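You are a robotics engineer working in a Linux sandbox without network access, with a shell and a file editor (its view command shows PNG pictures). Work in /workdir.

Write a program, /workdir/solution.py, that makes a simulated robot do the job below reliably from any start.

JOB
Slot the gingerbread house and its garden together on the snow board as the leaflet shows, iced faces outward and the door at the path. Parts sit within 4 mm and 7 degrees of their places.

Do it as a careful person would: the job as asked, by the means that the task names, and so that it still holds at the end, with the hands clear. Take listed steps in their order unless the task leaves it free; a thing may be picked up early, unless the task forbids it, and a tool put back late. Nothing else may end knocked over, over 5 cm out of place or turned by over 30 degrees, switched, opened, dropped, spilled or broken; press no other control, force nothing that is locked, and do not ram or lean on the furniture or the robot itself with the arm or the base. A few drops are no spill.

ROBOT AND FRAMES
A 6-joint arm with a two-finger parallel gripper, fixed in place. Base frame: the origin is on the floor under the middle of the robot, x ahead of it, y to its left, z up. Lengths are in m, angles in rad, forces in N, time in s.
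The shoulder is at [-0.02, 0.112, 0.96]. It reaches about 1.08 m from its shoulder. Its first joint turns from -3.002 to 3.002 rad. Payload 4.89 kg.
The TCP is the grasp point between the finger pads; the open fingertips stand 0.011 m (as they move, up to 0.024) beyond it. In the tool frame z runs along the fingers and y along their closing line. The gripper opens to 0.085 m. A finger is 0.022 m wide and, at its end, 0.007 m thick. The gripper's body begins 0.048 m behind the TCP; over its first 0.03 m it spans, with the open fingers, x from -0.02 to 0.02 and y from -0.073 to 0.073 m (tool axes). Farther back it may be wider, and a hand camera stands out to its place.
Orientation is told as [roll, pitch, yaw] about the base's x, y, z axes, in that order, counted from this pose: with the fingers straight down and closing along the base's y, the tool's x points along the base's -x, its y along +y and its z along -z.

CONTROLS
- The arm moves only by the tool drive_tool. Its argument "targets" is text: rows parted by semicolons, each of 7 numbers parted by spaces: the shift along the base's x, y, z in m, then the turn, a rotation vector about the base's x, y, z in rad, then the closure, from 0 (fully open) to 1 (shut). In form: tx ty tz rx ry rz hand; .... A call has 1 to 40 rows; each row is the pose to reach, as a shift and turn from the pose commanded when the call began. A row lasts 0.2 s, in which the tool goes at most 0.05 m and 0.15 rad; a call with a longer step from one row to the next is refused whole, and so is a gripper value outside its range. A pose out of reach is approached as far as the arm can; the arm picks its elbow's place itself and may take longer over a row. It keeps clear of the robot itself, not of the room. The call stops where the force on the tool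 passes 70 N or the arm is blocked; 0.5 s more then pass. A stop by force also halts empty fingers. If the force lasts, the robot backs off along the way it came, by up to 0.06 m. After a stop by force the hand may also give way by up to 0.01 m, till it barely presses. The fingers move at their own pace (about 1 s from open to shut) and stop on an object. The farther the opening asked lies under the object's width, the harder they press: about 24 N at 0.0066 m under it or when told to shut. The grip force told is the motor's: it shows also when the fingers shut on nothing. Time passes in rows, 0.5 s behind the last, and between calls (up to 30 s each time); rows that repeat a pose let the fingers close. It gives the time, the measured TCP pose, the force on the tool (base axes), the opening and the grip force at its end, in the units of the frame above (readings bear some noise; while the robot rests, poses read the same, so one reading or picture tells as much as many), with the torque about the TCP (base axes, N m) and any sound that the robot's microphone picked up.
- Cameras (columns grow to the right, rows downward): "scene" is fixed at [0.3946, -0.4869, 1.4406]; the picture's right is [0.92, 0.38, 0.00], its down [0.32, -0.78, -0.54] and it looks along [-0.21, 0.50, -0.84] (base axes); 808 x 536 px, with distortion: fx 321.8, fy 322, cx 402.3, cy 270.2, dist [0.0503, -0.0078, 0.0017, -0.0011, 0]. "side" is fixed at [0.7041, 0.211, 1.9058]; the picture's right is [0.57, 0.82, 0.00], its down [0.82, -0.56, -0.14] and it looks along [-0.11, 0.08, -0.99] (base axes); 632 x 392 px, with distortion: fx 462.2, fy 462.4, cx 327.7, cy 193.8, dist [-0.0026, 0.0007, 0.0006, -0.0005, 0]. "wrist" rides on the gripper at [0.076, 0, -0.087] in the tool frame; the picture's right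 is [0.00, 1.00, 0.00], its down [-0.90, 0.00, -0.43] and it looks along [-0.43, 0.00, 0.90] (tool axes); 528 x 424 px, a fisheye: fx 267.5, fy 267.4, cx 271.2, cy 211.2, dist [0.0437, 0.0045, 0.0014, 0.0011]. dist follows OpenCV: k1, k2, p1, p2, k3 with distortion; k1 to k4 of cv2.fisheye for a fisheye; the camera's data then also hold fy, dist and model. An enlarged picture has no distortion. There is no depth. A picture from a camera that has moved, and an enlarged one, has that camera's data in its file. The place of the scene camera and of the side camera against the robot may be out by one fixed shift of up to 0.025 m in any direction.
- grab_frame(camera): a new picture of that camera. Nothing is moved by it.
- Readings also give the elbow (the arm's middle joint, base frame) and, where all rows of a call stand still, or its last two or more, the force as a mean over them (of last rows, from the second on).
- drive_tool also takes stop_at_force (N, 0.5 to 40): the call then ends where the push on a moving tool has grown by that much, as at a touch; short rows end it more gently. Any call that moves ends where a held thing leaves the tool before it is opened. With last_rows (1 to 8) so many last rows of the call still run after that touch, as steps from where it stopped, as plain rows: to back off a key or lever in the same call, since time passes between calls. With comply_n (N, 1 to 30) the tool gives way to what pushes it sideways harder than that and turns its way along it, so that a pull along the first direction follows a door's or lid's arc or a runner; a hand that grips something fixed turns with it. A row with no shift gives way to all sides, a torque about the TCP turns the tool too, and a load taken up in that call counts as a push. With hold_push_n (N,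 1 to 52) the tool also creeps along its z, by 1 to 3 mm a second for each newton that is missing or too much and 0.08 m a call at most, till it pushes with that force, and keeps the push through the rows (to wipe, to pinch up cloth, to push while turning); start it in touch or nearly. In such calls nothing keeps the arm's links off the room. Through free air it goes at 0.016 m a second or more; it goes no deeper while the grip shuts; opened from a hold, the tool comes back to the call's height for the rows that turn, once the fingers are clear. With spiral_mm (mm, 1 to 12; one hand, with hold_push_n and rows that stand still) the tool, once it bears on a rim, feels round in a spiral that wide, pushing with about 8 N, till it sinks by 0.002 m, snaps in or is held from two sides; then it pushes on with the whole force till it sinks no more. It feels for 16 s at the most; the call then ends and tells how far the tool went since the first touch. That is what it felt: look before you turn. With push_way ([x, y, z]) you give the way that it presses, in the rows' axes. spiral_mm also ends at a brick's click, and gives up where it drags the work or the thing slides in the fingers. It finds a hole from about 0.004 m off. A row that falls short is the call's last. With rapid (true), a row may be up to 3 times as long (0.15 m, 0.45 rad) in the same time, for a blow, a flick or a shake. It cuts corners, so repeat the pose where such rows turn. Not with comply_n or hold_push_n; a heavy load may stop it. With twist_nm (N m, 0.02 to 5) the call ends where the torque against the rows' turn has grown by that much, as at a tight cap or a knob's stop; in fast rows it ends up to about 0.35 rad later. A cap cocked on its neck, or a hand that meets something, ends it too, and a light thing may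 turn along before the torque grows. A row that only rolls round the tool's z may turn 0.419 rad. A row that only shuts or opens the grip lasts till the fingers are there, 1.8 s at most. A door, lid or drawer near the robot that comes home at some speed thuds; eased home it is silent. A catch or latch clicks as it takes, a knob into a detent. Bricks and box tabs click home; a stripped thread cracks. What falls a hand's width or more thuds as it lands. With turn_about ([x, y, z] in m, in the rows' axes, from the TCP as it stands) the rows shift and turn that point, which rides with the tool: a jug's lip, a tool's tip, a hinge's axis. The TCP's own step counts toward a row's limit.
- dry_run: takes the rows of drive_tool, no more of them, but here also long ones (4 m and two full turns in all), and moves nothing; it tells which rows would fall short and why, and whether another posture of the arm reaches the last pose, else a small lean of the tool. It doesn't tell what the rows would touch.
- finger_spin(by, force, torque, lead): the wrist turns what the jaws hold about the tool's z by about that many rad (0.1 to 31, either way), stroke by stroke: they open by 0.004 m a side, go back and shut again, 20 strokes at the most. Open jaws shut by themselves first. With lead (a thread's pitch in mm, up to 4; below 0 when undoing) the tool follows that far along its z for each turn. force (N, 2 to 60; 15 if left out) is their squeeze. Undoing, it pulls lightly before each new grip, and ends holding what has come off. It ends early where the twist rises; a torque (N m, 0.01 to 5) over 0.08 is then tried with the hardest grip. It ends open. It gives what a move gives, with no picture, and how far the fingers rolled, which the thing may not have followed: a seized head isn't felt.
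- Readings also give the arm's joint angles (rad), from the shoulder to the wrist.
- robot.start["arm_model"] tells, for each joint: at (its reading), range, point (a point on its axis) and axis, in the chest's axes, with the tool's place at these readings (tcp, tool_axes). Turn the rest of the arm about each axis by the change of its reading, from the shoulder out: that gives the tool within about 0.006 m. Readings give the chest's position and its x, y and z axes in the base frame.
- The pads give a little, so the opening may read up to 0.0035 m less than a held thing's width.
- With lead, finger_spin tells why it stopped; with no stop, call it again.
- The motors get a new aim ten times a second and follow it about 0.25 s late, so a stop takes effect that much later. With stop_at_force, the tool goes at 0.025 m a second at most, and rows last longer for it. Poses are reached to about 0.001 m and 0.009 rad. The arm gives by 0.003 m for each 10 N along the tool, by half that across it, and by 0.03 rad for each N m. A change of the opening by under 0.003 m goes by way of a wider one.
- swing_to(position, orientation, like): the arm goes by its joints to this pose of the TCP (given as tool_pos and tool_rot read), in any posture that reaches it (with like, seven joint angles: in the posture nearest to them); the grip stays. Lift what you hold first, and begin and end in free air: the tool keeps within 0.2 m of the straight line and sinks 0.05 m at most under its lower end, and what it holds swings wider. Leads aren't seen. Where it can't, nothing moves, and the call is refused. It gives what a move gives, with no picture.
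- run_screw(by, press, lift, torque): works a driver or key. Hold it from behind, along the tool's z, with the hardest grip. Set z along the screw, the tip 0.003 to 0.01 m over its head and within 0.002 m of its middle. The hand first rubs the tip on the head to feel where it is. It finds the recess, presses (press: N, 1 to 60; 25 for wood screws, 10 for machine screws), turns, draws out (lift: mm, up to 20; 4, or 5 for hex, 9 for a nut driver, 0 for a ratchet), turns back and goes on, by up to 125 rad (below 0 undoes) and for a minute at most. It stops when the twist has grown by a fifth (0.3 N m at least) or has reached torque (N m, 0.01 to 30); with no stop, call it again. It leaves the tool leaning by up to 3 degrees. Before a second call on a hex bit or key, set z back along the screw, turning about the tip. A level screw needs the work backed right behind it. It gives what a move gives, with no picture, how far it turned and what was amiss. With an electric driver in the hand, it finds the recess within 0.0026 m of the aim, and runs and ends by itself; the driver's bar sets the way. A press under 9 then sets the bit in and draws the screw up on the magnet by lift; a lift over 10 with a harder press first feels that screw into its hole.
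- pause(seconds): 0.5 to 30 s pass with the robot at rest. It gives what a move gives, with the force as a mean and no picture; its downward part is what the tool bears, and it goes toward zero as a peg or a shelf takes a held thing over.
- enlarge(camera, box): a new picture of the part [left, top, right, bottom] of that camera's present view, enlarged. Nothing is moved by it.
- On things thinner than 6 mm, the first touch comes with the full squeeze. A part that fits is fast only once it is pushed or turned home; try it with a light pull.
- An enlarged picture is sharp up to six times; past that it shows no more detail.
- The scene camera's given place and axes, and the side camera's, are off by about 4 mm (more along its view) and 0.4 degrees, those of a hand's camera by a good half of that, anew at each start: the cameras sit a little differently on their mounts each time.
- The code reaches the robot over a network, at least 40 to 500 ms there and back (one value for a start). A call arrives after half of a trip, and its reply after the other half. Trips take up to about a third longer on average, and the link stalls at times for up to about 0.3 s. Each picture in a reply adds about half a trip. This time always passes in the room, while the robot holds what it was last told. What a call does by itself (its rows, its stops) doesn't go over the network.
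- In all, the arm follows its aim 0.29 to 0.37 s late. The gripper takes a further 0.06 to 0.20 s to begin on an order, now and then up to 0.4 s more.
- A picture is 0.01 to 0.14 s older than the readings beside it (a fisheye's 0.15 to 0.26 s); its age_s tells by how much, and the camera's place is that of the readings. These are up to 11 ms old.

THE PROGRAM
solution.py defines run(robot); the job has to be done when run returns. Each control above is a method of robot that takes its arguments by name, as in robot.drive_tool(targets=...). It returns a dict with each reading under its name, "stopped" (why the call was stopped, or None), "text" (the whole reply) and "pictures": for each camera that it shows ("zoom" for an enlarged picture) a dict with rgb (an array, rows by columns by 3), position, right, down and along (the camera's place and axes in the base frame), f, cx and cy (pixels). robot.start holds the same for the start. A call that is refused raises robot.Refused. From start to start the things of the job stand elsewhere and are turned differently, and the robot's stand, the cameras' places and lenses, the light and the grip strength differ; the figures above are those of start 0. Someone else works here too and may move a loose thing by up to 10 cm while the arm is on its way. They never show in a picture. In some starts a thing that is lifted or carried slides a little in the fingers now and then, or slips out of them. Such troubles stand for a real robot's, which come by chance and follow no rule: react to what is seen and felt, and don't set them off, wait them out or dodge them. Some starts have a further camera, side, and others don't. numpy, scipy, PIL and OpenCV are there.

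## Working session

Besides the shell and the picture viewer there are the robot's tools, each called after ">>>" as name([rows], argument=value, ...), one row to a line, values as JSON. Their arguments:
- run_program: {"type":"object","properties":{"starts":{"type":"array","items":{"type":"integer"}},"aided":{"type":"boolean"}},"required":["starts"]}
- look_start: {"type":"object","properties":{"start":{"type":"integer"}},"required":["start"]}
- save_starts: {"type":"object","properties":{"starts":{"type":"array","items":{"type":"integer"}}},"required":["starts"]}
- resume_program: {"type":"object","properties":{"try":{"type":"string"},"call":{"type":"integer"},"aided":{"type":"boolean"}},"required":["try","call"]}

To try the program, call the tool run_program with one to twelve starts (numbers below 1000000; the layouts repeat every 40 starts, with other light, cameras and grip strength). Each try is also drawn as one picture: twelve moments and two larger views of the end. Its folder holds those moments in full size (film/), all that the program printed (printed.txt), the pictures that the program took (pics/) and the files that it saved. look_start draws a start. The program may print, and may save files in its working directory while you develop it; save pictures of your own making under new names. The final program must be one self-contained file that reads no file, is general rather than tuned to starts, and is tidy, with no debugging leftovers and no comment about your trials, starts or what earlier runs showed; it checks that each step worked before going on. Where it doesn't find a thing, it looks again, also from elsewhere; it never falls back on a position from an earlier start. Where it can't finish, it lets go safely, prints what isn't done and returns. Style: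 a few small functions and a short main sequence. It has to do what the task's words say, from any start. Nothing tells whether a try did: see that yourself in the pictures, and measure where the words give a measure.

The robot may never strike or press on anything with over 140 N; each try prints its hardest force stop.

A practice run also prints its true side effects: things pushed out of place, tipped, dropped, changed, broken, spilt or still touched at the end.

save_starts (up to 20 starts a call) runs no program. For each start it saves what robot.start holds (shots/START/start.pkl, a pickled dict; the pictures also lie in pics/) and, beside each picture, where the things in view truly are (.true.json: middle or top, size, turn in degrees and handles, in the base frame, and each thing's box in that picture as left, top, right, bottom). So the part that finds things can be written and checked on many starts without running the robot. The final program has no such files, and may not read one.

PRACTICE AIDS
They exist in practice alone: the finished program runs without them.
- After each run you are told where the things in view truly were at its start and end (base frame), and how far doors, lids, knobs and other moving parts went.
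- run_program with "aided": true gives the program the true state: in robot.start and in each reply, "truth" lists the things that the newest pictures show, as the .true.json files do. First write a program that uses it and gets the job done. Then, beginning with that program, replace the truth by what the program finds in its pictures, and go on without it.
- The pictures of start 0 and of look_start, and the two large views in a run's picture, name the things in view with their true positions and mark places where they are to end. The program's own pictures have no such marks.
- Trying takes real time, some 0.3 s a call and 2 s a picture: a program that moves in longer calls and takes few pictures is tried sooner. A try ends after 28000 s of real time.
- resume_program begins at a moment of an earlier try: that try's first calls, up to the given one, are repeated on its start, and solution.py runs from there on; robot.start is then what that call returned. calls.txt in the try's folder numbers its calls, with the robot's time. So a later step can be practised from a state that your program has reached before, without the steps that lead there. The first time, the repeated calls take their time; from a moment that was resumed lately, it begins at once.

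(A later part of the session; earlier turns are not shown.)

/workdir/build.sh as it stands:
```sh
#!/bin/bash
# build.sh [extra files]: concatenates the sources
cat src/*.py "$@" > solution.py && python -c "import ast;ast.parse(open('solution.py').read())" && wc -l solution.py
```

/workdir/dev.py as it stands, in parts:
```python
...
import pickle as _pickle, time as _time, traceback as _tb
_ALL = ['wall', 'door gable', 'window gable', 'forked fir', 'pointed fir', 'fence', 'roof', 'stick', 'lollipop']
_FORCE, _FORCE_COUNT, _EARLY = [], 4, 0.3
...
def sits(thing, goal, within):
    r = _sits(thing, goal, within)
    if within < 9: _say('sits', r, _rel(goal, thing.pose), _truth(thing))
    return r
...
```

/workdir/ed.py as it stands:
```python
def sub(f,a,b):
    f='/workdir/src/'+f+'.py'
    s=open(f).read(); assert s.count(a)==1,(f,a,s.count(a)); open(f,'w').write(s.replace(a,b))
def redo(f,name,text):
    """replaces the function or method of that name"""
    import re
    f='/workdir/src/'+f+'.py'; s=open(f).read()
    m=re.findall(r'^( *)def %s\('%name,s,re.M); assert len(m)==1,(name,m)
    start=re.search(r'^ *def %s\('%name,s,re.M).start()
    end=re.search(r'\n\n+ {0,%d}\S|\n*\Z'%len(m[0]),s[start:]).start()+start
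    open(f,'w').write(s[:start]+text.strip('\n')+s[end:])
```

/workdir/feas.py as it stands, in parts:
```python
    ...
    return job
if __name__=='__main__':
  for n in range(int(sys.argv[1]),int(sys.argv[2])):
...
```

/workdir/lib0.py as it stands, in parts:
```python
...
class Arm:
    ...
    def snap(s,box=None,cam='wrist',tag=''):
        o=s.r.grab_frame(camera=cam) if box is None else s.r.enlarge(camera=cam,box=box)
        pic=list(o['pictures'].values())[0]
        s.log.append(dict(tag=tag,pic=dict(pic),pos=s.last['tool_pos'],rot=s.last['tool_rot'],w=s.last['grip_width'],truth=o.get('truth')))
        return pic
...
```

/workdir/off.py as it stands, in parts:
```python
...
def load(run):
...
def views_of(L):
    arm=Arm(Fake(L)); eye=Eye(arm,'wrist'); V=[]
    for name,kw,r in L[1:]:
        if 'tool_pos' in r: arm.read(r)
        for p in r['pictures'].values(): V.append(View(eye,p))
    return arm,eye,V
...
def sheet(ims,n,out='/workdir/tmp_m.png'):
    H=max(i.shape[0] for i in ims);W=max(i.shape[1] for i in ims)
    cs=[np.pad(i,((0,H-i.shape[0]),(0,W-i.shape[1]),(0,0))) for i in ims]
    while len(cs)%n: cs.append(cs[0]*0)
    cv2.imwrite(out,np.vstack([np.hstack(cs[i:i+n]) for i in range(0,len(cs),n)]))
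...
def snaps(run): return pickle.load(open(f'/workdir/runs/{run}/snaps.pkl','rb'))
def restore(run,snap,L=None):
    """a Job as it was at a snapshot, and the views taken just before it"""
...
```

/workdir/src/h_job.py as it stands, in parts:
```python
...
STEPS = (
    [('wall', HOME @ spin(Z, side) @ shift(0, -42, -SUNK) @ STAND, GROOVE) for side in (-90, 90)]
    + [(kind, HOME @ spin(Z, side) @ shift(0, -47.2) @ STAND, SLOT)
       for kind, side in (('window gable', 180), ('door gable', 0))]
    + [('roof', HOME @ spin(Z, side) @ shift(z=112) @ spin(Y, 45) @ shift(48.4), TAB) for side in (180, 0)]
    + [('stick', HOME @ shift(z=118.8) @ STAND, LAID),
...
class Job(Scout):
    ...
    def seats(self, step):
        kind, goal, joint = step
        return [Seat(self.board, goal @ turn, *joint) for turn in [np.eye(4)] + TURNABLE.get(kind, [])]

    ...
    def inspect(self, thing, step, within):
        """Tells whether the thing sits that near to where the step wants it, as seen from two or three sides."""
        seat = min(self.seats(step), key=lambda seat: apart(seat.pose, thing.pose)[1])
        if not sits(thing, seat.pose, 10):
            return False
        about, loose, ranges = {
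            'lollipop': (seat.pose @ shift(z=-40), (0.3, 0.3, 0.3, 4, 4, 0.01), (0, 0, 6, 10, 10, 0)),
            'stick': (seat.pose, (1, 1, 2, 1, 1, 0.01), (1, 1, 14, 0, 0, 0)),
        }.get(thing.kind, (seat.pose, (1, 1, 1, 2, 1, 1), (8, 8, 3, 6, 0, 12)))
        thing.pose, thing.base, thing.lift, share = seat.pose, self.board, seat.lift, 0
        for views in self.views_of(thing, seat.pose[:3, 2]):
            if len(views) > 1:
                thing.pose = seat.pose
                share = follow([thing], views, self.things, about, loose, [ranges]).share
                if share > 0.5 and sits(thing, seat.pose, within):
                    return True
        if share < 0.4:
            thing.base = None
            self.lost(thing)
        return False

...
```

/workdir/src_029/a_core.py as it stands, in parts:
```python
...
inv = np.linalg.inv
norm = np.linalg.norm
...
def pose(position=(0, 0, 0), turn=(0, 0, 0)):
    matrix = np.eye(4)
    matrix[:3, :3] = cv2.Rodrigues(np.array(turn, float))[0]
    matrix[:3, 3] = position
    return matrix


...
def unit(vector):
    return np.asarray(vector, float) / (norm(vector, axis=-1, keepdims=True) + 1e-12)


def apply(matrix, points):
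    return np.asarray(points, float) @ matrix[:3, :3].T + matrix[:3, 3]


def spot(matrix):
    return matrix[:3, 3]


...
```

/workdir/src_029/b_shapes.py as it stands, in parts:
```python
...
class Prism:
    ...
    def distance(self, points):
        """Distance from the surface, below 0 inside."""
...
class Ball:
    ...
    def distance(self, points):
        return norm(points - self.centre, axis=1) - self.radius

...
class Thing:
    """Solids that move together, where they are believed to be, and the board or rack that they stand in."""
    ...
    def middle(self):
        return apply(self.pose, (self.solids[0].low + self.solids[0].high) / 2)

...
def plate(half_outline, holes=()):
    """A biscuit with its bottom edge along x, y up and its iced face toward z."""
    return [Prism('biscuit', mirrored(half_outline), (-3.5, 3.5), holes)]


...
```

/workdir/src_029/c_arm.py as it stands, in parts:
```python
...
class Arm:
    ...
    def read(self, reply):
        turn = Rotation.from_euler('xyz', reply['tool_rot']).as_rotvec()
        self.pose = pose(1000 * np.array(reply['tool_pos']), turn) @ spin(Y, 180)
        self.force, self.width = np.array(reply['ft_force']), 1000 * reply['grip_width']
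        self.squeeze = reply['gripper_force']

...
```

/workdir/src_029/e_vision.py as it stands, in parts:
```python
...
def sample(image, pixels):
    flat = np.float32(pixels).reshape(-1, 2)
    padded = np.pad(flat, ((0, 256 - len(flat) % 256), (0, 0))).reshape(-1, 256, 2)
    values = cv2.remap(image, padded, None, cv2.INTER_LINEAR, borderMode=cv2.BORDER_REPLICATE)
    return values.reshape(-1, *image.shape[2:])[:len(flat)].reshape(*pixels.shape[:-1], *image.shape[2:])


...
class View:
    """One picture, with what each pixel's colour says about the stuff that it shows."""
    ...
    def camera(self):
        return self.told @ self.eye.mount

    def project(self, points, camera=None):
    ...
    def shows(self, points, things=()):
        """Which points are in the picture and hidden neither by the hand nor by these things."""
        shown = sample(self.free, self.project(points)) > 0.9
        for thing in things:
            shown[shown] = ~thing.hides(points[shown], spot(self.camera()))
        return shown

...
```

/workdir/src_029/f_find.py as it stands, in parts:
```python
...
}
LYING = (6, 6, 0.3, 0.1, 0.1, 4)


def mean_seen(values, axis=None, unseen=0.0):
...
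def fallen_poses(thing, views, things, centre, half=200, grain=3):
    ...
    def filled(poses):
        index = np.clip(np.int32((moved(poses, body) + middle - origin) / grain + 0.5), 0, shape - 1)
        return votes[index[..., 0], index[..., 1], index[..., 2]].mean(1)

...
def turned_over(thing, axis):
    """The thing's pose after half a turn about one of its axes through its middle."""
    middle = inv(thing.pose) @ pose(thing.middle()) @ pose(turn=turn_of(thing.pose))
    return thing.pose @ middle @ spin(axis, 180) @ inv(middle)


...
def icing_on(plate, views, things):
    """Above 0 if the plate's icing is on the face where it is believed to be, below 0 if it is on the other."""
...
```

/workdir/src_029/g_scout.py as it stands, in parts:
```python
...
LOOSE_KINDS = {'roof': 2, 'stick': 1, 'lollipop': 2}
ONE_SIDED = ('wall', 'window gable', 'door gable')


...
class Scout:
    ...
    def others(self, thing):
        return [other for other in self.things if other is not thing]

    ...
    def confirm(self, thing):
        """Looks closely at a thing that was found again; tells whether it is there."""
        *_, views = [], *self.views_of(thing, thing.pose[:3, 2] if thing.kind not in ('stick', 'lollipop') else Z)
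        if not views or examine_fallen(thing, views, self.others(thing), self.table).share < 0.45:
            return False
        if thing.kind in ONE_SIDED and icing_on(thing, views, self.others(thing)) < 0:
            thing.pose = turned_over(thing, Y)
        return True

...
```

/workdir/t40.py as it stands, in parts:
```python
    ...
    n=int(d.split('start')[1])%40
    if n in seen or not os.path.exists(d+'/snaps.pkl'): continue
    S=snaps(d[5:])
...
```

```bash
cd /workdir; cat src/e_vision.py
```

```text
# ---------------------------------------------------------------- seeing

TABLE_TINT = np.exp([-0.2, 0, 0.13])
VIEW_ERROR, POINT_WEIGHT = {'wrist': 0.1, 'scene': 0.5}, 0.1
Edges = namedtuple('Edges', 'points pixels normals found scale view')
Match = namedtuple('Match', 'share hits')


def ramp(values, start, end):
    return np.clip((values - start) / (end - start), 0, 1)


def sample(image, pixels):
    flat = np.float32(pixels).reshape(-1, 2)
    padded = np.pad(flat, ((0, 256 - len(flat) % 256), (0, 0))).reshape(-1, 256, 2)
    values = cv2.remap(image, padded, None, cv2.INTER_LINEAR, borderMode=cv2.BORDER_REPLICATE)
    return values.reshape(-1, *image.shape[2:])[:len(flat)].reshape(*pixels.shape[:-1], *image.shape[2:])


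class Eye:
    """A camera, with its error of place and its colour cast."""

    def __init__(self, arm, name):
        self.arm, self.name, self.mount, self.balance = arm, name, np.eye(4), np.ones(3)
        self.whole = View(self, arm.robot.start['pictures'][name])

    def look(self, point=None, radius=None):
        """A new view: the whole picture, or enlarged round the point."""
        if point is None:
            return View(self, self.arm.robot.grab_frame(camera=self.name)['pictures'][self.name])
        camera = (self.arm.pose @ self.arm.camera if self.name == 'wrist' else self.whole.told) @ self.mount
        size = np.array(self.whole.rgb.shape[1::-1])
        half = np.clip(self.whole.picture['f'] * np.arctan2(radius, norm(point - spot(camera))), 45, 190)
        centre = np.clip(self.whole.project(point, camera), half, size - half)
        window = [int(value) for value in (*(centre - half), *(centre + half))]
        return View(self, self.arm.robot.enlarge(camera=self.name, box=window)['pictures']['zoom'])

    def adapt(self, view, points):
        """Takes the colour cast from the blue of the table among these points."""
        colours = sample(view.rgb, view.project(points))[view.colour_at('table', points) > 0.3]
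        if len(colours) > 20:
            self.balance = self.balance * TABLE_TINT / np.median(colours / colours[:, 1:2], 0)


class View:
    """One picture, with what each pixel's colour says about the stuff that it shows."""

    def __init__(self, eye, picture):
        self.eye, self.picture, self.tones = eye, picture, {}
        self.told = frame(1000 * np.array(picture['position']), picture['right'], picture['along'])
        self.tool = eye.arm.pose
        if eye.name == 'wrist':
            eye.arm.read_camera(self.told)
            self.tool = self.told @ inv(eye.arm.camera)
        self.rgb = cv2.GaussianBlur(np.float32(picture['rgb'] * eye.balance), (0, 0), 0.5)
        self.free = self.arm_mask(eye.arm.beads(self.tool))

    def camera(self):
        return self.told @ self.eye.mount

    def project(self, points, camera=None):
        local, lens = apply(inv(self.camera() if camera is None else camera), points), self.picture
        radial, centre = norm(local[..., :2], axis=-1) + 1e-9, np.array([lens['cx'], lens['cy']])
        spread = radial / np.maximum(local[..., 2], 1e-3)
        if lens.get('model') == 'fisheye':
            angle, centre = np.arctan2(radial, local[..., 2]), centre - 0.5
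            spread = angle * np.polyval([*lens['dist'][::-1], 1], angle ** 2)
        elif lens.get('model'):
            spread = spread * np.polyval([*lens['dist'][1::-1], 1], np.minimum(spread, 2) ** 2)
        return local[..., :2] * (spread / radial)[..., None] * (lens['f'], lens.get('fy', lens['f'])) + centre

    def tone(self, colour):
        """For each pixel, from 0 to 1, how well it goes with that colour."""
        if colour not in self.tones:
            red, green, blue = np.moveaxis(self.rgb + 3, 2, 0)
            warmth, cold, bright = np.log(red / green), np.log(blue / green), np.percentile(red, 97)
            neutral = ramp(warmth, -0.15, -0.07) * ramp(warmth, 0.2, 0.12) * ramp(cold, -0.24, -0.14)
            self.tones[colour] = np.float32({
                'snow': lambda: np.minimum(red, blue) / bright,
                'table': lambda: ramp(warmth, -0.07, -0.14) * ramp(cold, 0.02, 0.07) * ramp(blue / bright, 0.25, 0.35),
                'wood': lambda: ramp(warmth - cold, 0.15, 0.4),
                'biscuit': lambda: ramp(warmth, 0.27, 0.42) + ramp(warmth, -0.1, -0.25) * ramp(cold, -0.1, -0.25),
                'icing': lambda: 1 - self.tone('biscuit'),
                'red': lambda: ramp(warmth + cold, 0.12, 0.6),
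                'yellow': lambda: ramp(warmth + cold, -0.35, -0.6),
                'white': lambda: neutral * ramp(red / bright, 0.3, 0.7),
                'paper': lambda: ramp(warmth, -0.13, -0.03),
                'striped': lambda: np.maximum(self.tone('red'), self.tone('white')),
            }[colour]())
        return self.tones[colour]

    def arm_mask(self, beads):
        """1 for the pixels that show the room, 0 for those of the robot and the rim of the picture."""
        mask = np.float32(cv2.erode(np.uint8(self.rgb.sum(2) > 6), np.ones((9, 9)), borderValue=0))
        in_front = apply(inv(self.camera()), beads[:, :3])[:, 2] > beads[:, 3]
        for *centre, radius in beads[in_front & ((beads[:, 3] < 17.5) | (self.eye.name != 'wrist'))]:
            rim = self.project(Ball(None, centre, radius + 0.7).contour(spot(self.camera()), radius / 2)[0])
            cv2.fillConvexPoly(mask, np.int32(np.clip(rim, -9000, 9000)), 0)
        return mask

    def shows(self, points, things=()):
        """Which points are in the picture and hidden neither by the hand nor by these things."""
        shown = sample(self.free, self.project(points)) > 0.9
        for thing in things:
            shown[shown] = ~thing.hides(points[shown], spot(self.camera()))
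        return shown

    def colour_at(self, colour, points, things=()):
        """The tone at the points; NaN where they aren't in sight."""
        flat = points.reshape(-1, 3)
        tone = np.where(self.shows(flat, things), sample(self.tone(colour), self.project(flat)), np.nan)
        return tone.reshape(points.shape[:-1])

    def laid_out(self, colour, points, things):
        """The tone on a level grid of points; NaN where the hand or one of the things is in the way."""
        eye, origin, grain = spot(self.camera()), points[0, 0], points[0, 1, 0] - points[0, 0, 0]
        covered = np.zeros(points.shape[:2], np.uint8)
        for corners in (apply(thing.pose, solid.corners) for thing in things for solid in thing.solids):
            if corners[:, 2].max() > origin[2] - 3:
                stretch = (eye[2] - origin[2]) / np.clip(eye[2] - corners[:, 2:], 20, eye[2] - origin[2])
                shadow = np.int32(np.round((eye + (corners - eye) * stretch - origin)[:, :2] / grain))
                cv2.fillConvexPoly(covered, cv2.convexHull(shadow), 1)
        return np.where(covered, np.nan, self.colour_at(colour, points))

    def outline(self, group, things):
        """The contours of the group, as far as they are in the picture."""
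        for thing in group:
            for colour, points, outward in thing.outline(spot(self.camera()), [*group, *things]):
                shown = self.shows(points + 0.5 * outward)
                if shown.any():
                    yield colour, points[shown], outward[shown]

    def edges(self, colour, points, outward, reach):
        """Looks across the contour, as far as reach, for where the colour ends."""
        pixels = self.project(points)
        normals = self.project(points + outward) - pixels
        scale, normals = norm(normals, axis=1), unit(normals)
        span = int(2 * max(reach * np.median(scale), 1.5))
        steps = np.arange(-span - 10, span + 11) / 2
        lines = pixels[:, None] + steps[:, None] * normals[:, None]
        fall = -6 * gaussian_filter1d(sample(self.tone(colour), lines), 2.2, axis=1, order=1)
        best = 10 + np.argmax((fall * np.exp(-(steps / (0.7 * span)) ** 2))[:, 10:-10], 1)
        rows, around = np.arange(len(points))[:, None], best[:, None] + np.arange(-7, 8)
        colours = sample(self.rgb, lines)
        change = unit(colours[rows, around[:, -2:]].mean(1) - colours[rows, around[:, :2]].mean(1))
        slope = np.sum(gaussian_filter1d(colours, 1.3, axis=1, order=1)[rows, around] * change[:, None], 2)
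        peak = np.maximum(slope - 0.55 * slope[:, 3:-3].max(1, keepdims=True), 0) + 1e-9
        offset = np.sum(peak * steps[around], 1) / peak.sum(1)
        found = fall[rows[:, 0], best] > (0.1 if colour == 'snow' else 0.25)
        return Edges(points, pixels + offset[:, None] * normals, normals, found, np.maximum(scale, 1.5), self)


def shared_errors(edges, views):
    """Likely errors that many edge points have in common: a swollen contour, and a view that is off as a whole."""
    swollen = block_diag(*[np.full((e.found.sum(), 1), 0.3) for e in edges])
    off = [np.vstack([e.normals[e.found] * (e.view is view) * VIEW_ERROR[view.eye.name] for e in edges])
           for view in views]
    return np.hstack([swollen, *off])


def solve(misses, shared, scale, loose, start):
    """Robust least squares for small changes, each as likely as its entry in loose says; gives what is left too."""
    values, steps, extra = start.copy(), np.diag(loose)[loose > 0], np.zeros(shared.shape[1])
    left = misses(values)
    slopes = np.column_stack([(misses(values + 1e-3 * step) - left) / 1e-3 for step in steps] + [shared])
    for _ in range(8):
        weighted = slopes.T * POINT_WEIGHT / (scale ** 2 + left ** 2)
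        change = np.linalg.solve(weighted @ slopes + np.eye(len(weighted)),
                                 weighted @ left + np.append(values[loose > 0] / loose[loose > 0], extra))
        values, extra = values - change[:len(steps)] @ steps, extra - change[len(steps):]
        left = misses(values) + shared @ extra
    return values, left


def fit(group, views, things, loose, about=None, reaches=(3, 1.5, 1, 0.7), mount_loose=(0,) * 6, start=(0,) * 6):
    """Moves the group as one till its contours meet the edges in the views.

    loose gives the likely error, and start a first guess, along and about (in degrees) the axes of the frame 'about'.
    Tells what share of the contour, and how many of its points, are then met.
    """
    about = group[0].pose if about is None else about
    eye, loose = views[0].eye, np.array([*loose, *mount_loose], float)
    homes, mount, total = [thing.pose for thing in group], eye.mount, np.pad(np.array(start, float), (0, 6))

    def placed(values):
        return about @ pose(values[:3], deg(values[3:6])) @ inv(about), mount @ pose(values[6:9], deg(values[9:]))

    def misses(values):
        motion, lens = placed(values)
        motion, lens = motion @ inv(placed(total)[0]), inv(eye.mount) @ lens
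        return np.concatenate([
            (np.sum((e.view.project(apply(motion, e.points), e.view.camera() @ lens) - e.pixels) * e.normals, 1)
             / e.scale)[e.found] for e in edges])

    def adopt(values):
        motion, eye.mount = placed(values)
        for thing, home in zip(group, homes):
            thing.pose = motion @ home

    adopt(total)
    for reach in reaches:
        edges = [view.edges(*contour, reach) for view in views for contour in view.outline(group, things)]
        if sum(e.found.sum() for e in edges) < 12:
            return Match(0, 0)
        total, left = solve(misses, shared_errors(edges, views), 0.3 * reach, loose, total)
        adopt(total)
    hits = np.sum(abs(left) < 0.4)
    return Match(hits / (10 + sum(len(e.found) for e in edges)), hits)


def best_change(score, ranges, rounds, count, seed=0):
    """The pose within the ranges (shifts, and turns in degrees) that scores best among ever narrower samples."""
    kept, chance = np.zeros((1, 6)), np.random.default_rng(seed)
    for width in 0.5 ** np.arange(rounds):
        changes = np.vstack([kept, np.resize(kept, (count, 6)) + width * chance.uniform(-1, 1, (count, 6)) * ranges])
        poses = np.tile(np.eye(4), (len(changes), 1, 1))
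        poses[:, :3, :3], poses[:, :3, 3] = Rotation.from_rotvec(deg(changes[:, 3:])).as_matrix(), changes[:, :3]
        order = np.argsort(-np.concatenate([score(part) for part in np.array_split(poses, count // 500)]), kind='stable')
        kept = changes[order[:count // 100]]
    return poses[order[0]]


def moved(poses, points):
    """The points as each of the poses has them."""
    return points @ poses[:, :3, :3].transpose(0, 2, 1) + poses[:, None, :3, 3]


def realign(group, views, things, about, ranges, blur):
    """The change, within the ranges along and about the axes of 'about', by which the contours stand out best."""
    contours = []
    for view in views:
        for colour, points, outward in view.outline(group, things):
            points, outward = points[::2], outward[::2]
            scale = np.median(norm(view.project(points + outward) - view.project(points), axis=1))
            contours.append((view, cv2.GaussianBlur(view.tone(colour), (0, 0), blur * scale),
                             np.vstack([points - 0.9 * blur * outward, points + 1.8 * blur * outward])))

    def contrast(changes):
        scores = np.zeros(len(changes))
        for view, tone, sides in contours:
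            pixels = view.project(moved(about @ changes @ inv(about), sides)).reshape(len(changes), 2, -1, 2)
            scores -= np.sum(np.diff(sample(tone, pixels), axis=1)[:, 0] * sample(view.free, pixels).min(1), 1)
        return scores

    best = best_change(contrast, ranges, 3, 1500)
    return [*spot(best), *np.degrees(turn_of(best))]


def follow(group, views, things, about, loose, searches, blur=1.2):
    """Fits the group where it is believed to be, or where a search within given ranges meets clearly more of it.

    Tells how much of the contour is then met.
    """
    homes, others = [thing.pose for thing in group], [thing for thing in things if thing not in group]
    match = fit(group, views, others, loose, about)
    for ranges in searches:
        rivals = [Thing(thing.kind, home) for thing, home in zip(group, homes)]
        rival = fit(rivals, views, others, np.maximum(loose, np.divide(ranges, 3)), about, (2.5 * blur, 3, 1.5, 1, 0.7),
                    start=realign(rivals, views, others, about, ranges, blur))
        if rival.hits > 1.03 * match.hits + 5 and rival.share > match.share + 0.02:
            match = rival
            for thing, better in zip(group, rivals):
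                thing.pose = better.pose
    return match


def in_sight(thing, eye, things, beads):
    """Points and outward directions of the thing's contour that the eye would see past the balls."""
    _, points, outward = zip(*thing.outline(eye, things))
    points, outward = np.vstack(points), np.vstack(outward)
    centres, radii = beads[:, :3] - eye, beads[:, 3]
    depth = unit(points - eye) @ centres.T
    hidden = ((norm(centres, axis=1) ** 2 - depth ** 2 < radii ** 2) & (depth > 2.2 * radii)
              & (depth < norm(points - eye, axis=1)[:, None])).any(1)
    return points[~hidden], outward[~hidden]


def doubt(thing, contours, about, loose):
    """The largest error to expect of a point of the thing, once fitted to what hand and fixed camera see."""
    def levers(points, ways):
        return np.hstack([ways, deg(np.cross(points, ways))])

    slopes = np.vstack([levers(apply(inv(about), points), outward @ about[:3, :3]) for points, outward in contours])
    offsets = block_diag(*[2 * error * outward for (_, outward), error in zip(contours, VIEW_ERROR.values())])
    slopes = np.hstack([slopes * loose, offsets])
    covariance = inv(np.eye(slopes.shape[1]) + 0.5 * slopes.T @ slopes)[:6, :6]
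    body = apply(inv(about) @ thing.pose, thing.beads()[:, :3])
    errors = np.vstack([levers(body, np.tile(axis, (len(body), 1))) for axis in (X, Y, Z)]) * loose
    return np.sqrt(np.max(np.sum(errors @ covariance * errors, 1)))
```

```bash
cd /workdir; cat > t46.py <<'EOF'
exec(open('off.py').read())
def views_before(run,snap,L,n=3):
    job,_=restore(run,snap,L); V=[]; idx=[i for i in range(1,snap['call']+1) if L[i][0]=='enlarge' and L[i][1]['camera']=='wrist'][-n:]
    for i,(name,kw,r) in enumerate(L[1:snap['call']+1],1):
        if 'tool_pos' in r: job.arm.read(r)
        if i in idx: V.append(View(job.wrist,r['pictures']['zoom']))
    return job,V
def rect(plate,view,things,colour=None):
    side=unit(spot(view.camera())-plate.middle())@plate.pose[:3,2]
    xs,ys=np.meshgrid(np.arange(-66,66,.66),np.arange(115,-3,-.66))
    P=apply(plate.pose,np.dstack([xs,ys,np.full(xs.shape,np.sign(side)*4)]))
    im=sample(view.rgb,view.project(P))[:,:,::-1].clip(0,255).astype(np.uint8).copy()
    sh=view.shows(P.reshape(-1,3),things).reshape(xs.shape); im[~sh]//=3
    cv2.putText(im,'%.2f'%side,(2,14),0,.5,(0,255,255)); return im
if __name__=='__main__':
    run='033_start111'; L=load(run); s=[s for s in snaps(run) if s['label']=='confirm'][0]
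    job,V=views_before(run,s,L); t=[t for t in job.things if t.kind=='door gable'] 
    print(len(t),s['call'],[x['label'] for x in snaps(run) if x['call']==s['call']])
    s2=[x for x in snaps(run) if x['call']==s['call'] and x['label']=='lost'][0]
    t=[Thing(k,p) for k,p,b in s2['things'] if k=='door gable'][0]
    print([icing_on(t,[v],job.things) for v in V])
    sheet([cv2.resize(v.picture['rgb'][:,:,::-1],(400,400)) for v in V]+[cv2.resize(rect(t,v,job.things),None,fx=2,fy=2) for v in V],3)
EOF
python t46.py
```

```text
0 155 ['confirm', 'lost', 'inspect', 'direct']
[np.float64(-92.96829767524379), np.float64(238.10233094446545), np.float64(137.10174993483153)]
```

View /workdir/tmp_m.png

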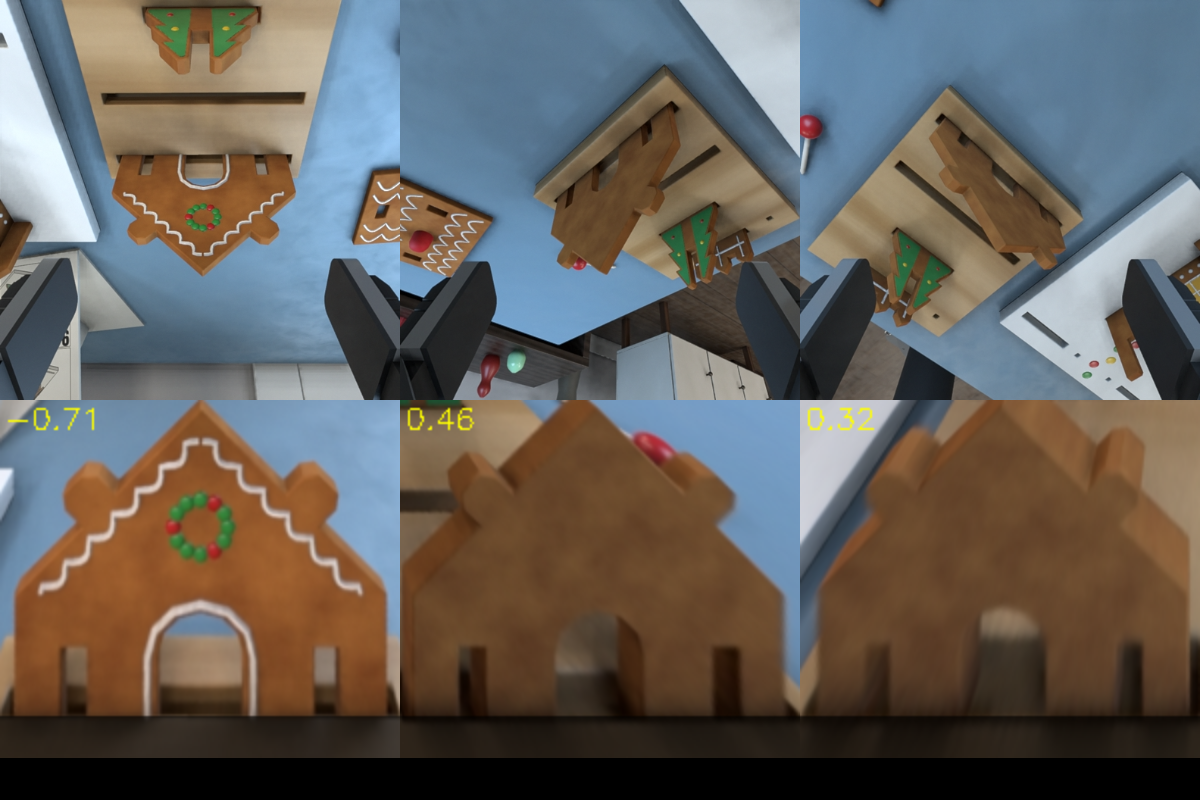

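```bash
cd /workdir; cat > t47.py <<'EOF'
exec(open('t46.py').read().split("if __name__")[0])
cases=[]
for d in sorted(glob.glob('runs/0[23]*_start*')):
    run=d[5:]
    if run<'020' or not os.path.exists(d+'/snaps.pkl'): continue
    S=snaps(run); L=None
    for i,s in enumerate(S):
        if s['label']=='confirm' and i+1<len(S) and S[i+1]['label']=='lost':
            k,p,b=S[i+1]['things'][-1]
            if k in ONE_SIDED:
                try:
                    L=L or load(run); job,V=views_before(run,s,L)
                except Exception as e: print(run,'skip',repr(e)[:50]); continue
                for v in V: v.tones={}
                cases.append((run,s['call'],Thing(k,p),V,job.things))
out=[]
for run,call,t,V,things in cases:
    for v in V:
        side=unit(spot(v.camera())-t.middle())@t.pose[:3,2]
        P=apply(t.pose,np.dstack(np.meshgrid(np.arange(-64,65),np.arange(113),[4*np.sign(side)])))
        inside=t.solids[0].distance((apply(inv(t.pose),P)*(1,1,0)).reshape(-1,3)).reshape(P.shape[:2])<-3
        out.append(dict(run=run,call=call,kind=t.kind,side=side,rgb=sample(v.rgb,v.project(P)),seen=inside&v.shows(P.reshape(-1,3),things).reshape(inside.shape),old=icing_on(t,[v],things)))
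pickle.dump(out,open('icing.pkl','wb')); print(len(cases),len(out))
EOF
python t47.py; cat > t48.py <<'EOF'
import pickle,cv2,numpy as np
O=pickle.load(open('icing.pkl','rb')); ims=[]
for o in O:
    b=np.log(o['rgb'][...,2]+10); th=cv2.morphologyEx(b,cv2.MORPH_TOPHAT,np.ones((5,5)))
    sh=[(th[o['seen']]>t).mean() if o['seen'].any() else 0 for t in (.25,.4,.6)]
    im=o['rgb'][::-1,:,::-1].clip(0,255).astype(np.uint8).copy(); im[~o['seen'][::-1]]//=3
    cv2.putText(im,'%.2f %d'%(o['side'],o['seen'].sum()),(1,10),0,.38,(0,255,255)); cv2.putText(im,'%.1f %.1f %.1f'%tuple(100*np.array(sh)),(1,110),0,.4,(0,255,0)); ims.append(im)
n=12
while len(ims)%n: ims.append(ims[0]*0)
cv2.imwrite('tmp_m.png',np.vstack([np.hstack(ims[i:i+n]) for i in range(0,len(ims),n)][-10:]))
EOF
python t48.py
```

```text
030_start73 skip TypeError("'NoneType' object is not subscriptable"
031_start71 skip TypeError("'NoneType' object is not subscriptable"
031_start71 skip TypeError("'NoneType' object is not subscriptable"
031_start71 skip TypeError("'NoneType' object is not subscriptable"
031_start71 skip TypeError("'NoneType' object is not subscriptable"
031_start71 skip TypeError("'NoneType' object is not subscriptable"
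032_start71 skip TypeError("'NoneType' object is not subscriptable"
48 144[ WARN:0@77.005] global loadsave.cpp:275 findDecoder imread_('/workdir/runs/030_start73/pics/000_scene.png'): can't open/read file: check file path/integrity
[ WARN:0@77.021] global loadsave.cpp:275 findDecoder imread_('/workdir/runs/031_start71/pics/000_scene.png'): can't open/read file: check file path/integrity
[ WARN:0@77.029] global loadsave.cpp:275 findDecoder imread_('/workdir/runs/031_start71/pics/000_scene.png'): can't open/read file: check file path/integrity
[ WARN:0@77.038] global loadsave.cpp:275 findDecoder imread_('/workdir/runs/031_start71/pics/000_scene.png'): can't open/read file: check file path/integrity
[ WARN:0@77.047] global loadsave.cpp:275 findDecoder imread_('/workdir/runs/031_start71/pics/000_scene.png'): can't open/read file: check file path/integrity
[ WARN:0@77.055] global loadsave.cpp:275 findDecoder imread_('/workdir/runs/031_start71/pics/000_scene.png'): can't open/read file: check file path/integrity
[ WARN:0@77.066] global loadsave.cpp:275 findDecoder imread_('/workdir/runs/032_start71/pics/000_scene.png'): can't open/read file: check file path/integrity
```

View /workdir/tmp_m.png

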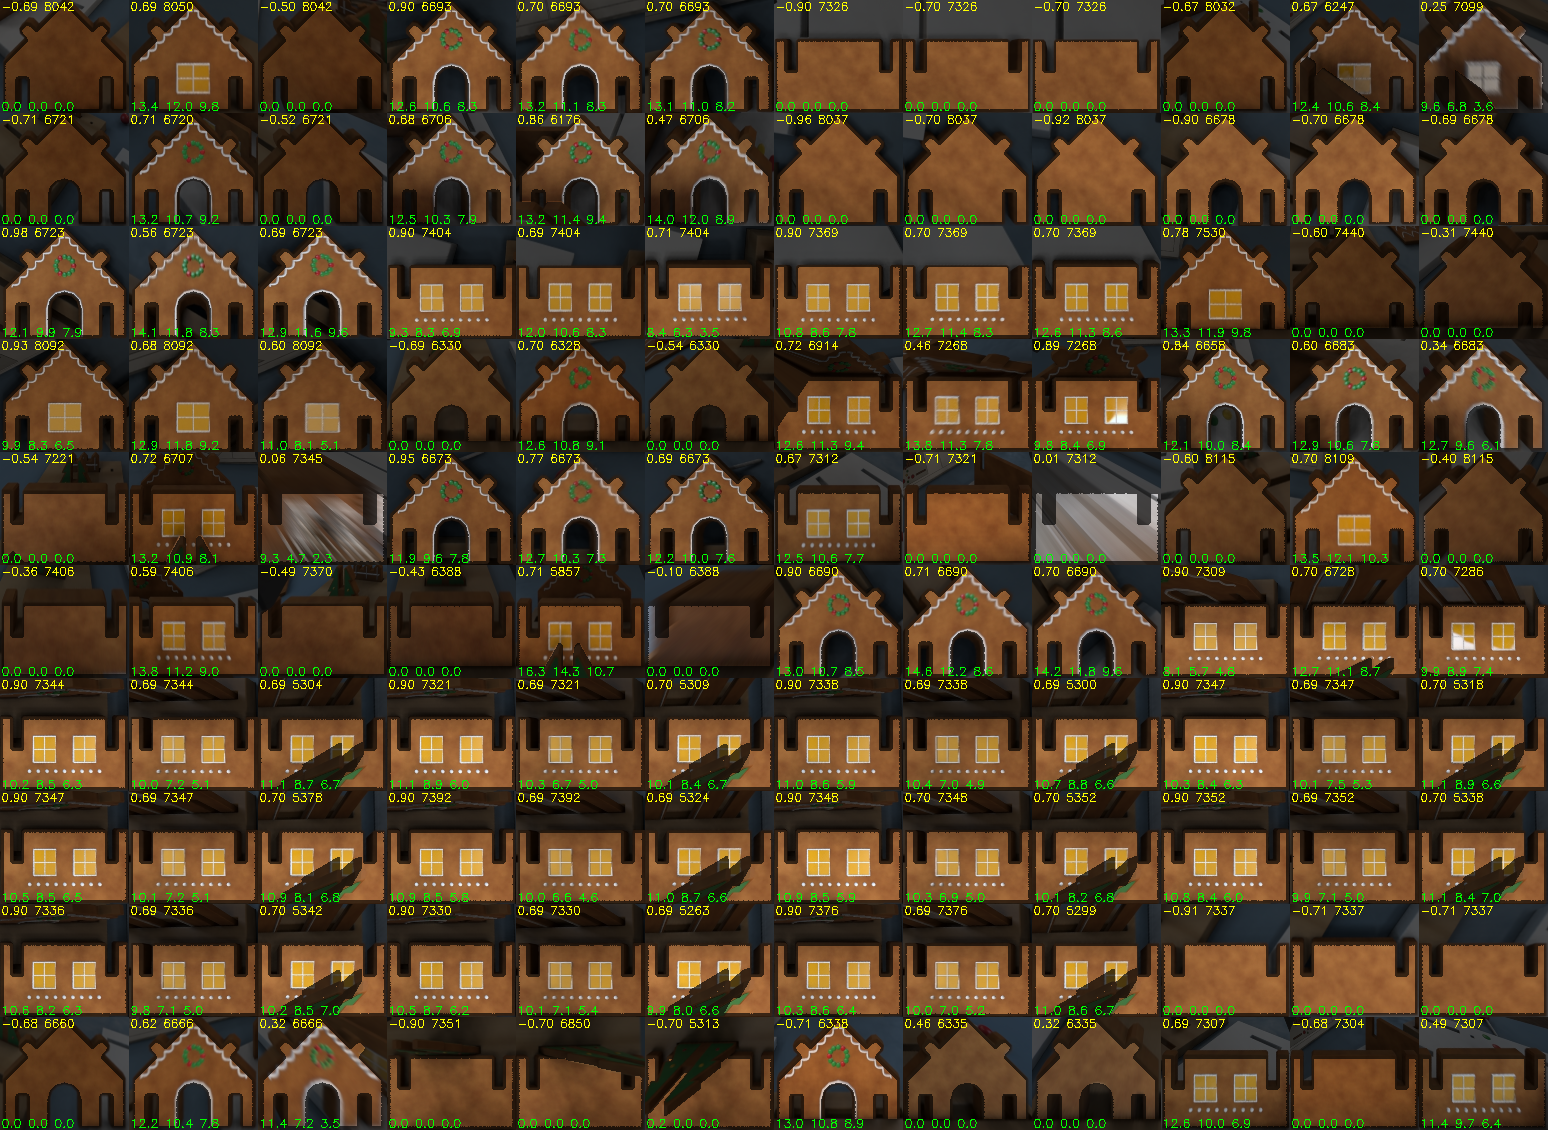

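```bash
cd /workdir; python - <<'EOF'
exec(open('ed.py').read())
redo('f_find','icing_on','''
def iced_as_believed(plate, views, things):
    """Whether the thin bright lines of icing are on the face where they are believed to be, rather than behind."""
    if plate.kind not in ONE_SIDED:
        return True
    face, vote = np.dstack(np.meshgrid(np.arange(-64, 65), np.arange(113), [0])), 0
    inside = plate.solids[0].distance(face.reshape(-1, 3)) < -3
    for view in views:
        side = unit(spot(view.camera()) - plate.middle()) @ plate.pose[:3, 2]
        points = apply(plate.pose, face + np.sign(side) * 4 * Z)
        blue = np.log(sample(view.rgb, view.project(points))[..., 2] + 10)
        lines = cv2.morphologyEx(blue, cv2.MORPH_TOPHAT, np.ones((5, 5))).ravel() > 0.3
        vote += side * abs(side) * np.sum(lines[inside & view.shows(points.reshape(-1, 3), things)] - 0.03)
    return vote >= 0
''')
sub('g_scout',"ONE_SIDED = ('wall', 'window gable', 'door gable')\n","")
sub('f_find',"LYING = (6, 6, 0.3, 0.1, 0.1, 4)\n","LYING = (6, 6, 0.3, 0.1, 0.1, 4)\nONE_SIDED = ('wall', 'window gable', 'door gable')\n")
sub('g_scout',"if thing.kind in ONE_SIDED and icing_on(thing, views, self.others(thing)) < 0:","if not iced_as_believed(thing, views, self.others(thing)):")
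sub('h_job',"""                if share > 0.5 and sits(thing, seat.pose, within):
                    return True
""","""                if not iced_as_believed(thing, views, self.others(thing)):
                    thing.pose = turned_over(thing, Y)
                if share > 0.5 and sits(thing, seat.pose, within):
                    return True
""")
EOF
cat > t49.py <<'EOF'
exec(open('t46.py').read().split("if __name__")[0])
src=open('src/f_find.py').read(); exec(src[src.index('def iced_as'):].replace('return vote >= 0','return vote'))
for d in sorted(glob.glob('runs/033_start*')+glob.glob('runs/027_start*')):
    run=d[5:]; S=snaps(run); L=load(run); out=[]
    for n,s in enumerate([s for s in S if s['label']=='do'][:4]):
        job,V=views_before(run,s,L,2); seat=job.seats(STEPS[n])[0]
        t=min([t for t in job.things if t.kind==STEPS[n][0]],key=lambda t:norm(spot(t.pose)-spot(seat.pose)))
        out.append([int(iced_as_believed(t,[v],job.others(t))) for v in V])
    print(run,out)
EOF
python t49.py
```

```text
027_start58 [[100, 271], [100, 207], [109, 184], [85, 245]]
027_start59 [[97, 247], [97, 228], [106, 289], [82, 251]]
027_start60 [[98, 303], [98, 275], [107, 66], [83, 274]]
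027_start61 [[96, 233], [98, 259], [106, 254], [77, 234]]
027_start63 [[97, 232], [97, 211], [106, 251], [61, 241]]
027_start64 [[99, 319], [97, 250], [106, 132], [81, 250]]
033_start111 [[288, 96], [97, 263], [106, 61], [-242, -94]]
033_start112 [[95, 257], [96, 225], [104, 277], [80, 230]]
033_start113 [[98, 322], [98, 304], [107, 160], [60, 268]]
033_start75 [[273, 96], [96, 249], [105, 162], [80, 244]]
033_start76 [[97, 287], [97, 299], [105, 283], [62, 263]]
033_start78 [[98, 301], [96, 261], [106, 292], [81, 256]]
033_start79 [[98, 264], [97, 233], [107, 303], [84, 247]]
033_start96 [[98, 250], [98, 251], [106, 310], [83, 249]]
```

```bash
cd /workdir; python mkres.py 033_start111 155
```

```text
1990 solution.py
direct 155 done 3
```

>>> resume_program(try="033_start111", call=155)

```text
start 111: the program ran to its end; ended at 570 s after 91 calls; force stops 0; side effects: none; picture: runs/034_start111/film.png
truly, at the start (base frame, m): gingerbread side wall middle [0.745, 0.442, 0.782], turned -90.0 degrees; gingerbread door gable middle [0.795, 0.442, 0.801], turned -90.0 degrees; gingerbread roof panel middle [0.858, 0.653, 0.752], turned 7.0 degrees; gingerbread fence middle [0.645, 0.441, 0.767], turned -90.0 degrees; forked fir half middle [0.695, 0.442, 0.783], turned -90.0 degrees; red lollipop middle [0.7, 0.567, 0.746], turned 108.0 degrees; gingerbread side wall middle [0.8, -0.043, 0.782], turned -90.0 degrees; gingerbread window gable middle [0.85, -0.043, 0.801], turned -90.0 degrees; gingerbread roof panel middle [0.911, -0.205, 0.752], turned -94.0 degrees; gingerbread fence middle [0.7, -0.043, 0.767], turned -90.0 degrees; pointed fir half middle [0.75, -0.043, 0.785], turned -90.0 degrees; red lollipop middle [0.946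, 0.046, 0.746], turned 101.0 degrees; peppermint stick middle [0.625, -0.197, 0.754], turned 18.0 degrees; wooden rest middle [0.625, -0.197, 0.747], turned 18.0 degrees
truly, at the end (base frame, m): gingerbread side wall middle [0.824, 0.264, 0.782], turned 180.0 degrees; gingerbread door gable middle [0.776, 0.221, 0.812], turned -90.0 degrees; gingerbread roof panel middle [0.858, 0.653, 0.752], turned 7.0 degrees; gingerbread fence middle [0.645, 0.441, 0.767], turned -90.0 degrees; forked fir half middle [0.695, 0.442, 0.783], turned -90.0 degrees; red lollipop middle [0.7, 0.567, 0.746], turned 108.0 degrees; gingerbread side wall middle [0.824, 0.18, 0.782], turned 0.0 degrees; gingerbread window gable middle [0.871, 0.221, 0.812], turned 90.0 degrees; gingerbread roof panel middle [0.911, -0.205, 0.752], turned -94.0 degrees; gingerbread fence middle [0.7, -0.043, 0.767], turned -90.0 degrees; pointed fir half middle [0.75, -0.043, 0.785], turned -90.0 degrees; red lollipop middle [0.946, 0.046, 0.746], turned 101.0 degrees; peppermint stick middle [0.625, -0.197, 0.754], turned 18.0 degrees; grooved snow board middle [0.79, 0.2, 0.748], turned -90.0 degrees; biscuit rack middle [0.72, 0.442, 0.748], turned -90.0 degrees; biscuit rack middle [0.775, -0.043, 0.748], turned -90.0 degrees
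Stopped, because enough.
Not done: roof, roof, stick, forked fir, pointed fir, lollipop, lollipop, fence, fence
```

```bash
cd /workdir; ./build.sh; awk 'length>120{print FILENAME":"FNR": "$0}' src/*.py; python - <<'EOF'
import ast,re,collections
s=open('solution.py').read(); t=ast.parse(s)
words=collections.Counter(re.findall(r'[A-Za-z_]\w*',s))
names=set()
for n in ast.walk(t):
    if isinstance(n,(ast.FunctionDef,ast.ClassDef)): names.add(n.name)
    if isinstance(n,ast.Name) and isinstance(n.ctx,ast.Store): names.add(n.id)
    if isinstance(n,ast.Attribute) and isinstance(n.ctx,ast.Store): names.add(n.attr)
    if isinstance(n,ast.alias): names.add(n.asname or n.name)
print('once:',[n for n in names if words[n]<2])
for f in ast.walk(t):
    if isinstance(f,ast.FunctionDef):
        loads={n.id for n in ast.walk(f) if isinstance(n,ast.Name) and isinstance(n.ctx,ast.Load)}
        st={n.id for n in ast.walk(f) if isinstance(n,ast.Name) and isinstance(n.ctx,ast.Store)}|{a.arg for a in f.args.args}
        u=st-loads-{'_','self'}
        if u: print(f.name,u)
EOF
```

```text
1815 solution.py
src/b_shapes.py:161:                 met[near] = np.where(solid.distance(probes.reshape(-1, 3)).reshape(-1, 16) < -0.02, steps, np.inf).min(1)
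src/c_arm.py:70:                 + np.degrees(np.arccos(np.clip((span ** 2 + FOREARM ** 2 - UPPER_ARM ** 2) / (2 * span * FOREARM), -1, 1))))
src/c_arm.py:84:         links = np.vstack([np.linspace(self.shoulder, elbow, 9) + SIDE_STEP * side, np.linspace(elbow, wrist[3, :3], 9)])
src/c_arm.py:97:             blends = [(a + share * (b - a), np.interp(share, (0, 1), rolls)) for share in np.arange(1, count + 1) / count]
src/d_plan.py:88:                 tool = pose(point) @ spin(Z, heading(normal) - 90 + lean) @ STAND @ spin(Z, flip) @ shift(z=10 - FINGERTIP)
src/d_plan.py:141:             if all(self.gap(self.arm.glide(p, q, 12), hand, spare) >= need for p, q, need in zip(stops, stops[1:], needs)):
src/d_plan.py:172:                       self.gap([pose(lift * share) @ tool for share in (0.5, 1)], gripper_beads(grip.width), thing, gap),
src/e_vision.py:219:         order = np.argsort(-np.concatenate([score(part) for part in np.array_split(poses, count // 500)]), kind='stable')
src/f_find.py:82:     options = np.array([ball.pose @ spin(Z, yaw) @ spin(Y, tilt) for yaw, tilt in grid(range(0, 360, 2), range(0, 160, 3))])
src/f_find.py:156:     body = grid(*[np.linspace(low + 2, high - 2, int((high - low) ** 0.55)) for low, high in zip(solid.low, solid.high)])
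src/g_scout.py:66:             if self.planner.gap([tool], np.vstack([FINGER_SWEEP, self.hand()]), self.held) >= ROOM and self.travel(tool):
src/g_scout.py:71:         """Goes from one viewpoint to another that shows the thing anew, best along the axis; yields the views so far."""
src/g_scout.py:99:             self.wrist.adapt(self.see(centre, 480, lean=5), centre + grid(range(-200, 200, 10), range(-400, 400, 10), [0]))
src/h_job.py:31:         middle, angle = -18.5 * Z * (thing.kind == 'lollipop'), np.degrees(np.arccos(min(thing.pose[:3, 2] @ goal[:3, 2], 1)))
src/h_job.py:326:         """Pushes a lollipop that leans in its hole just past upright, where the rim holds it; tells whether it could."""
once: []
contour {'spacing'}
```

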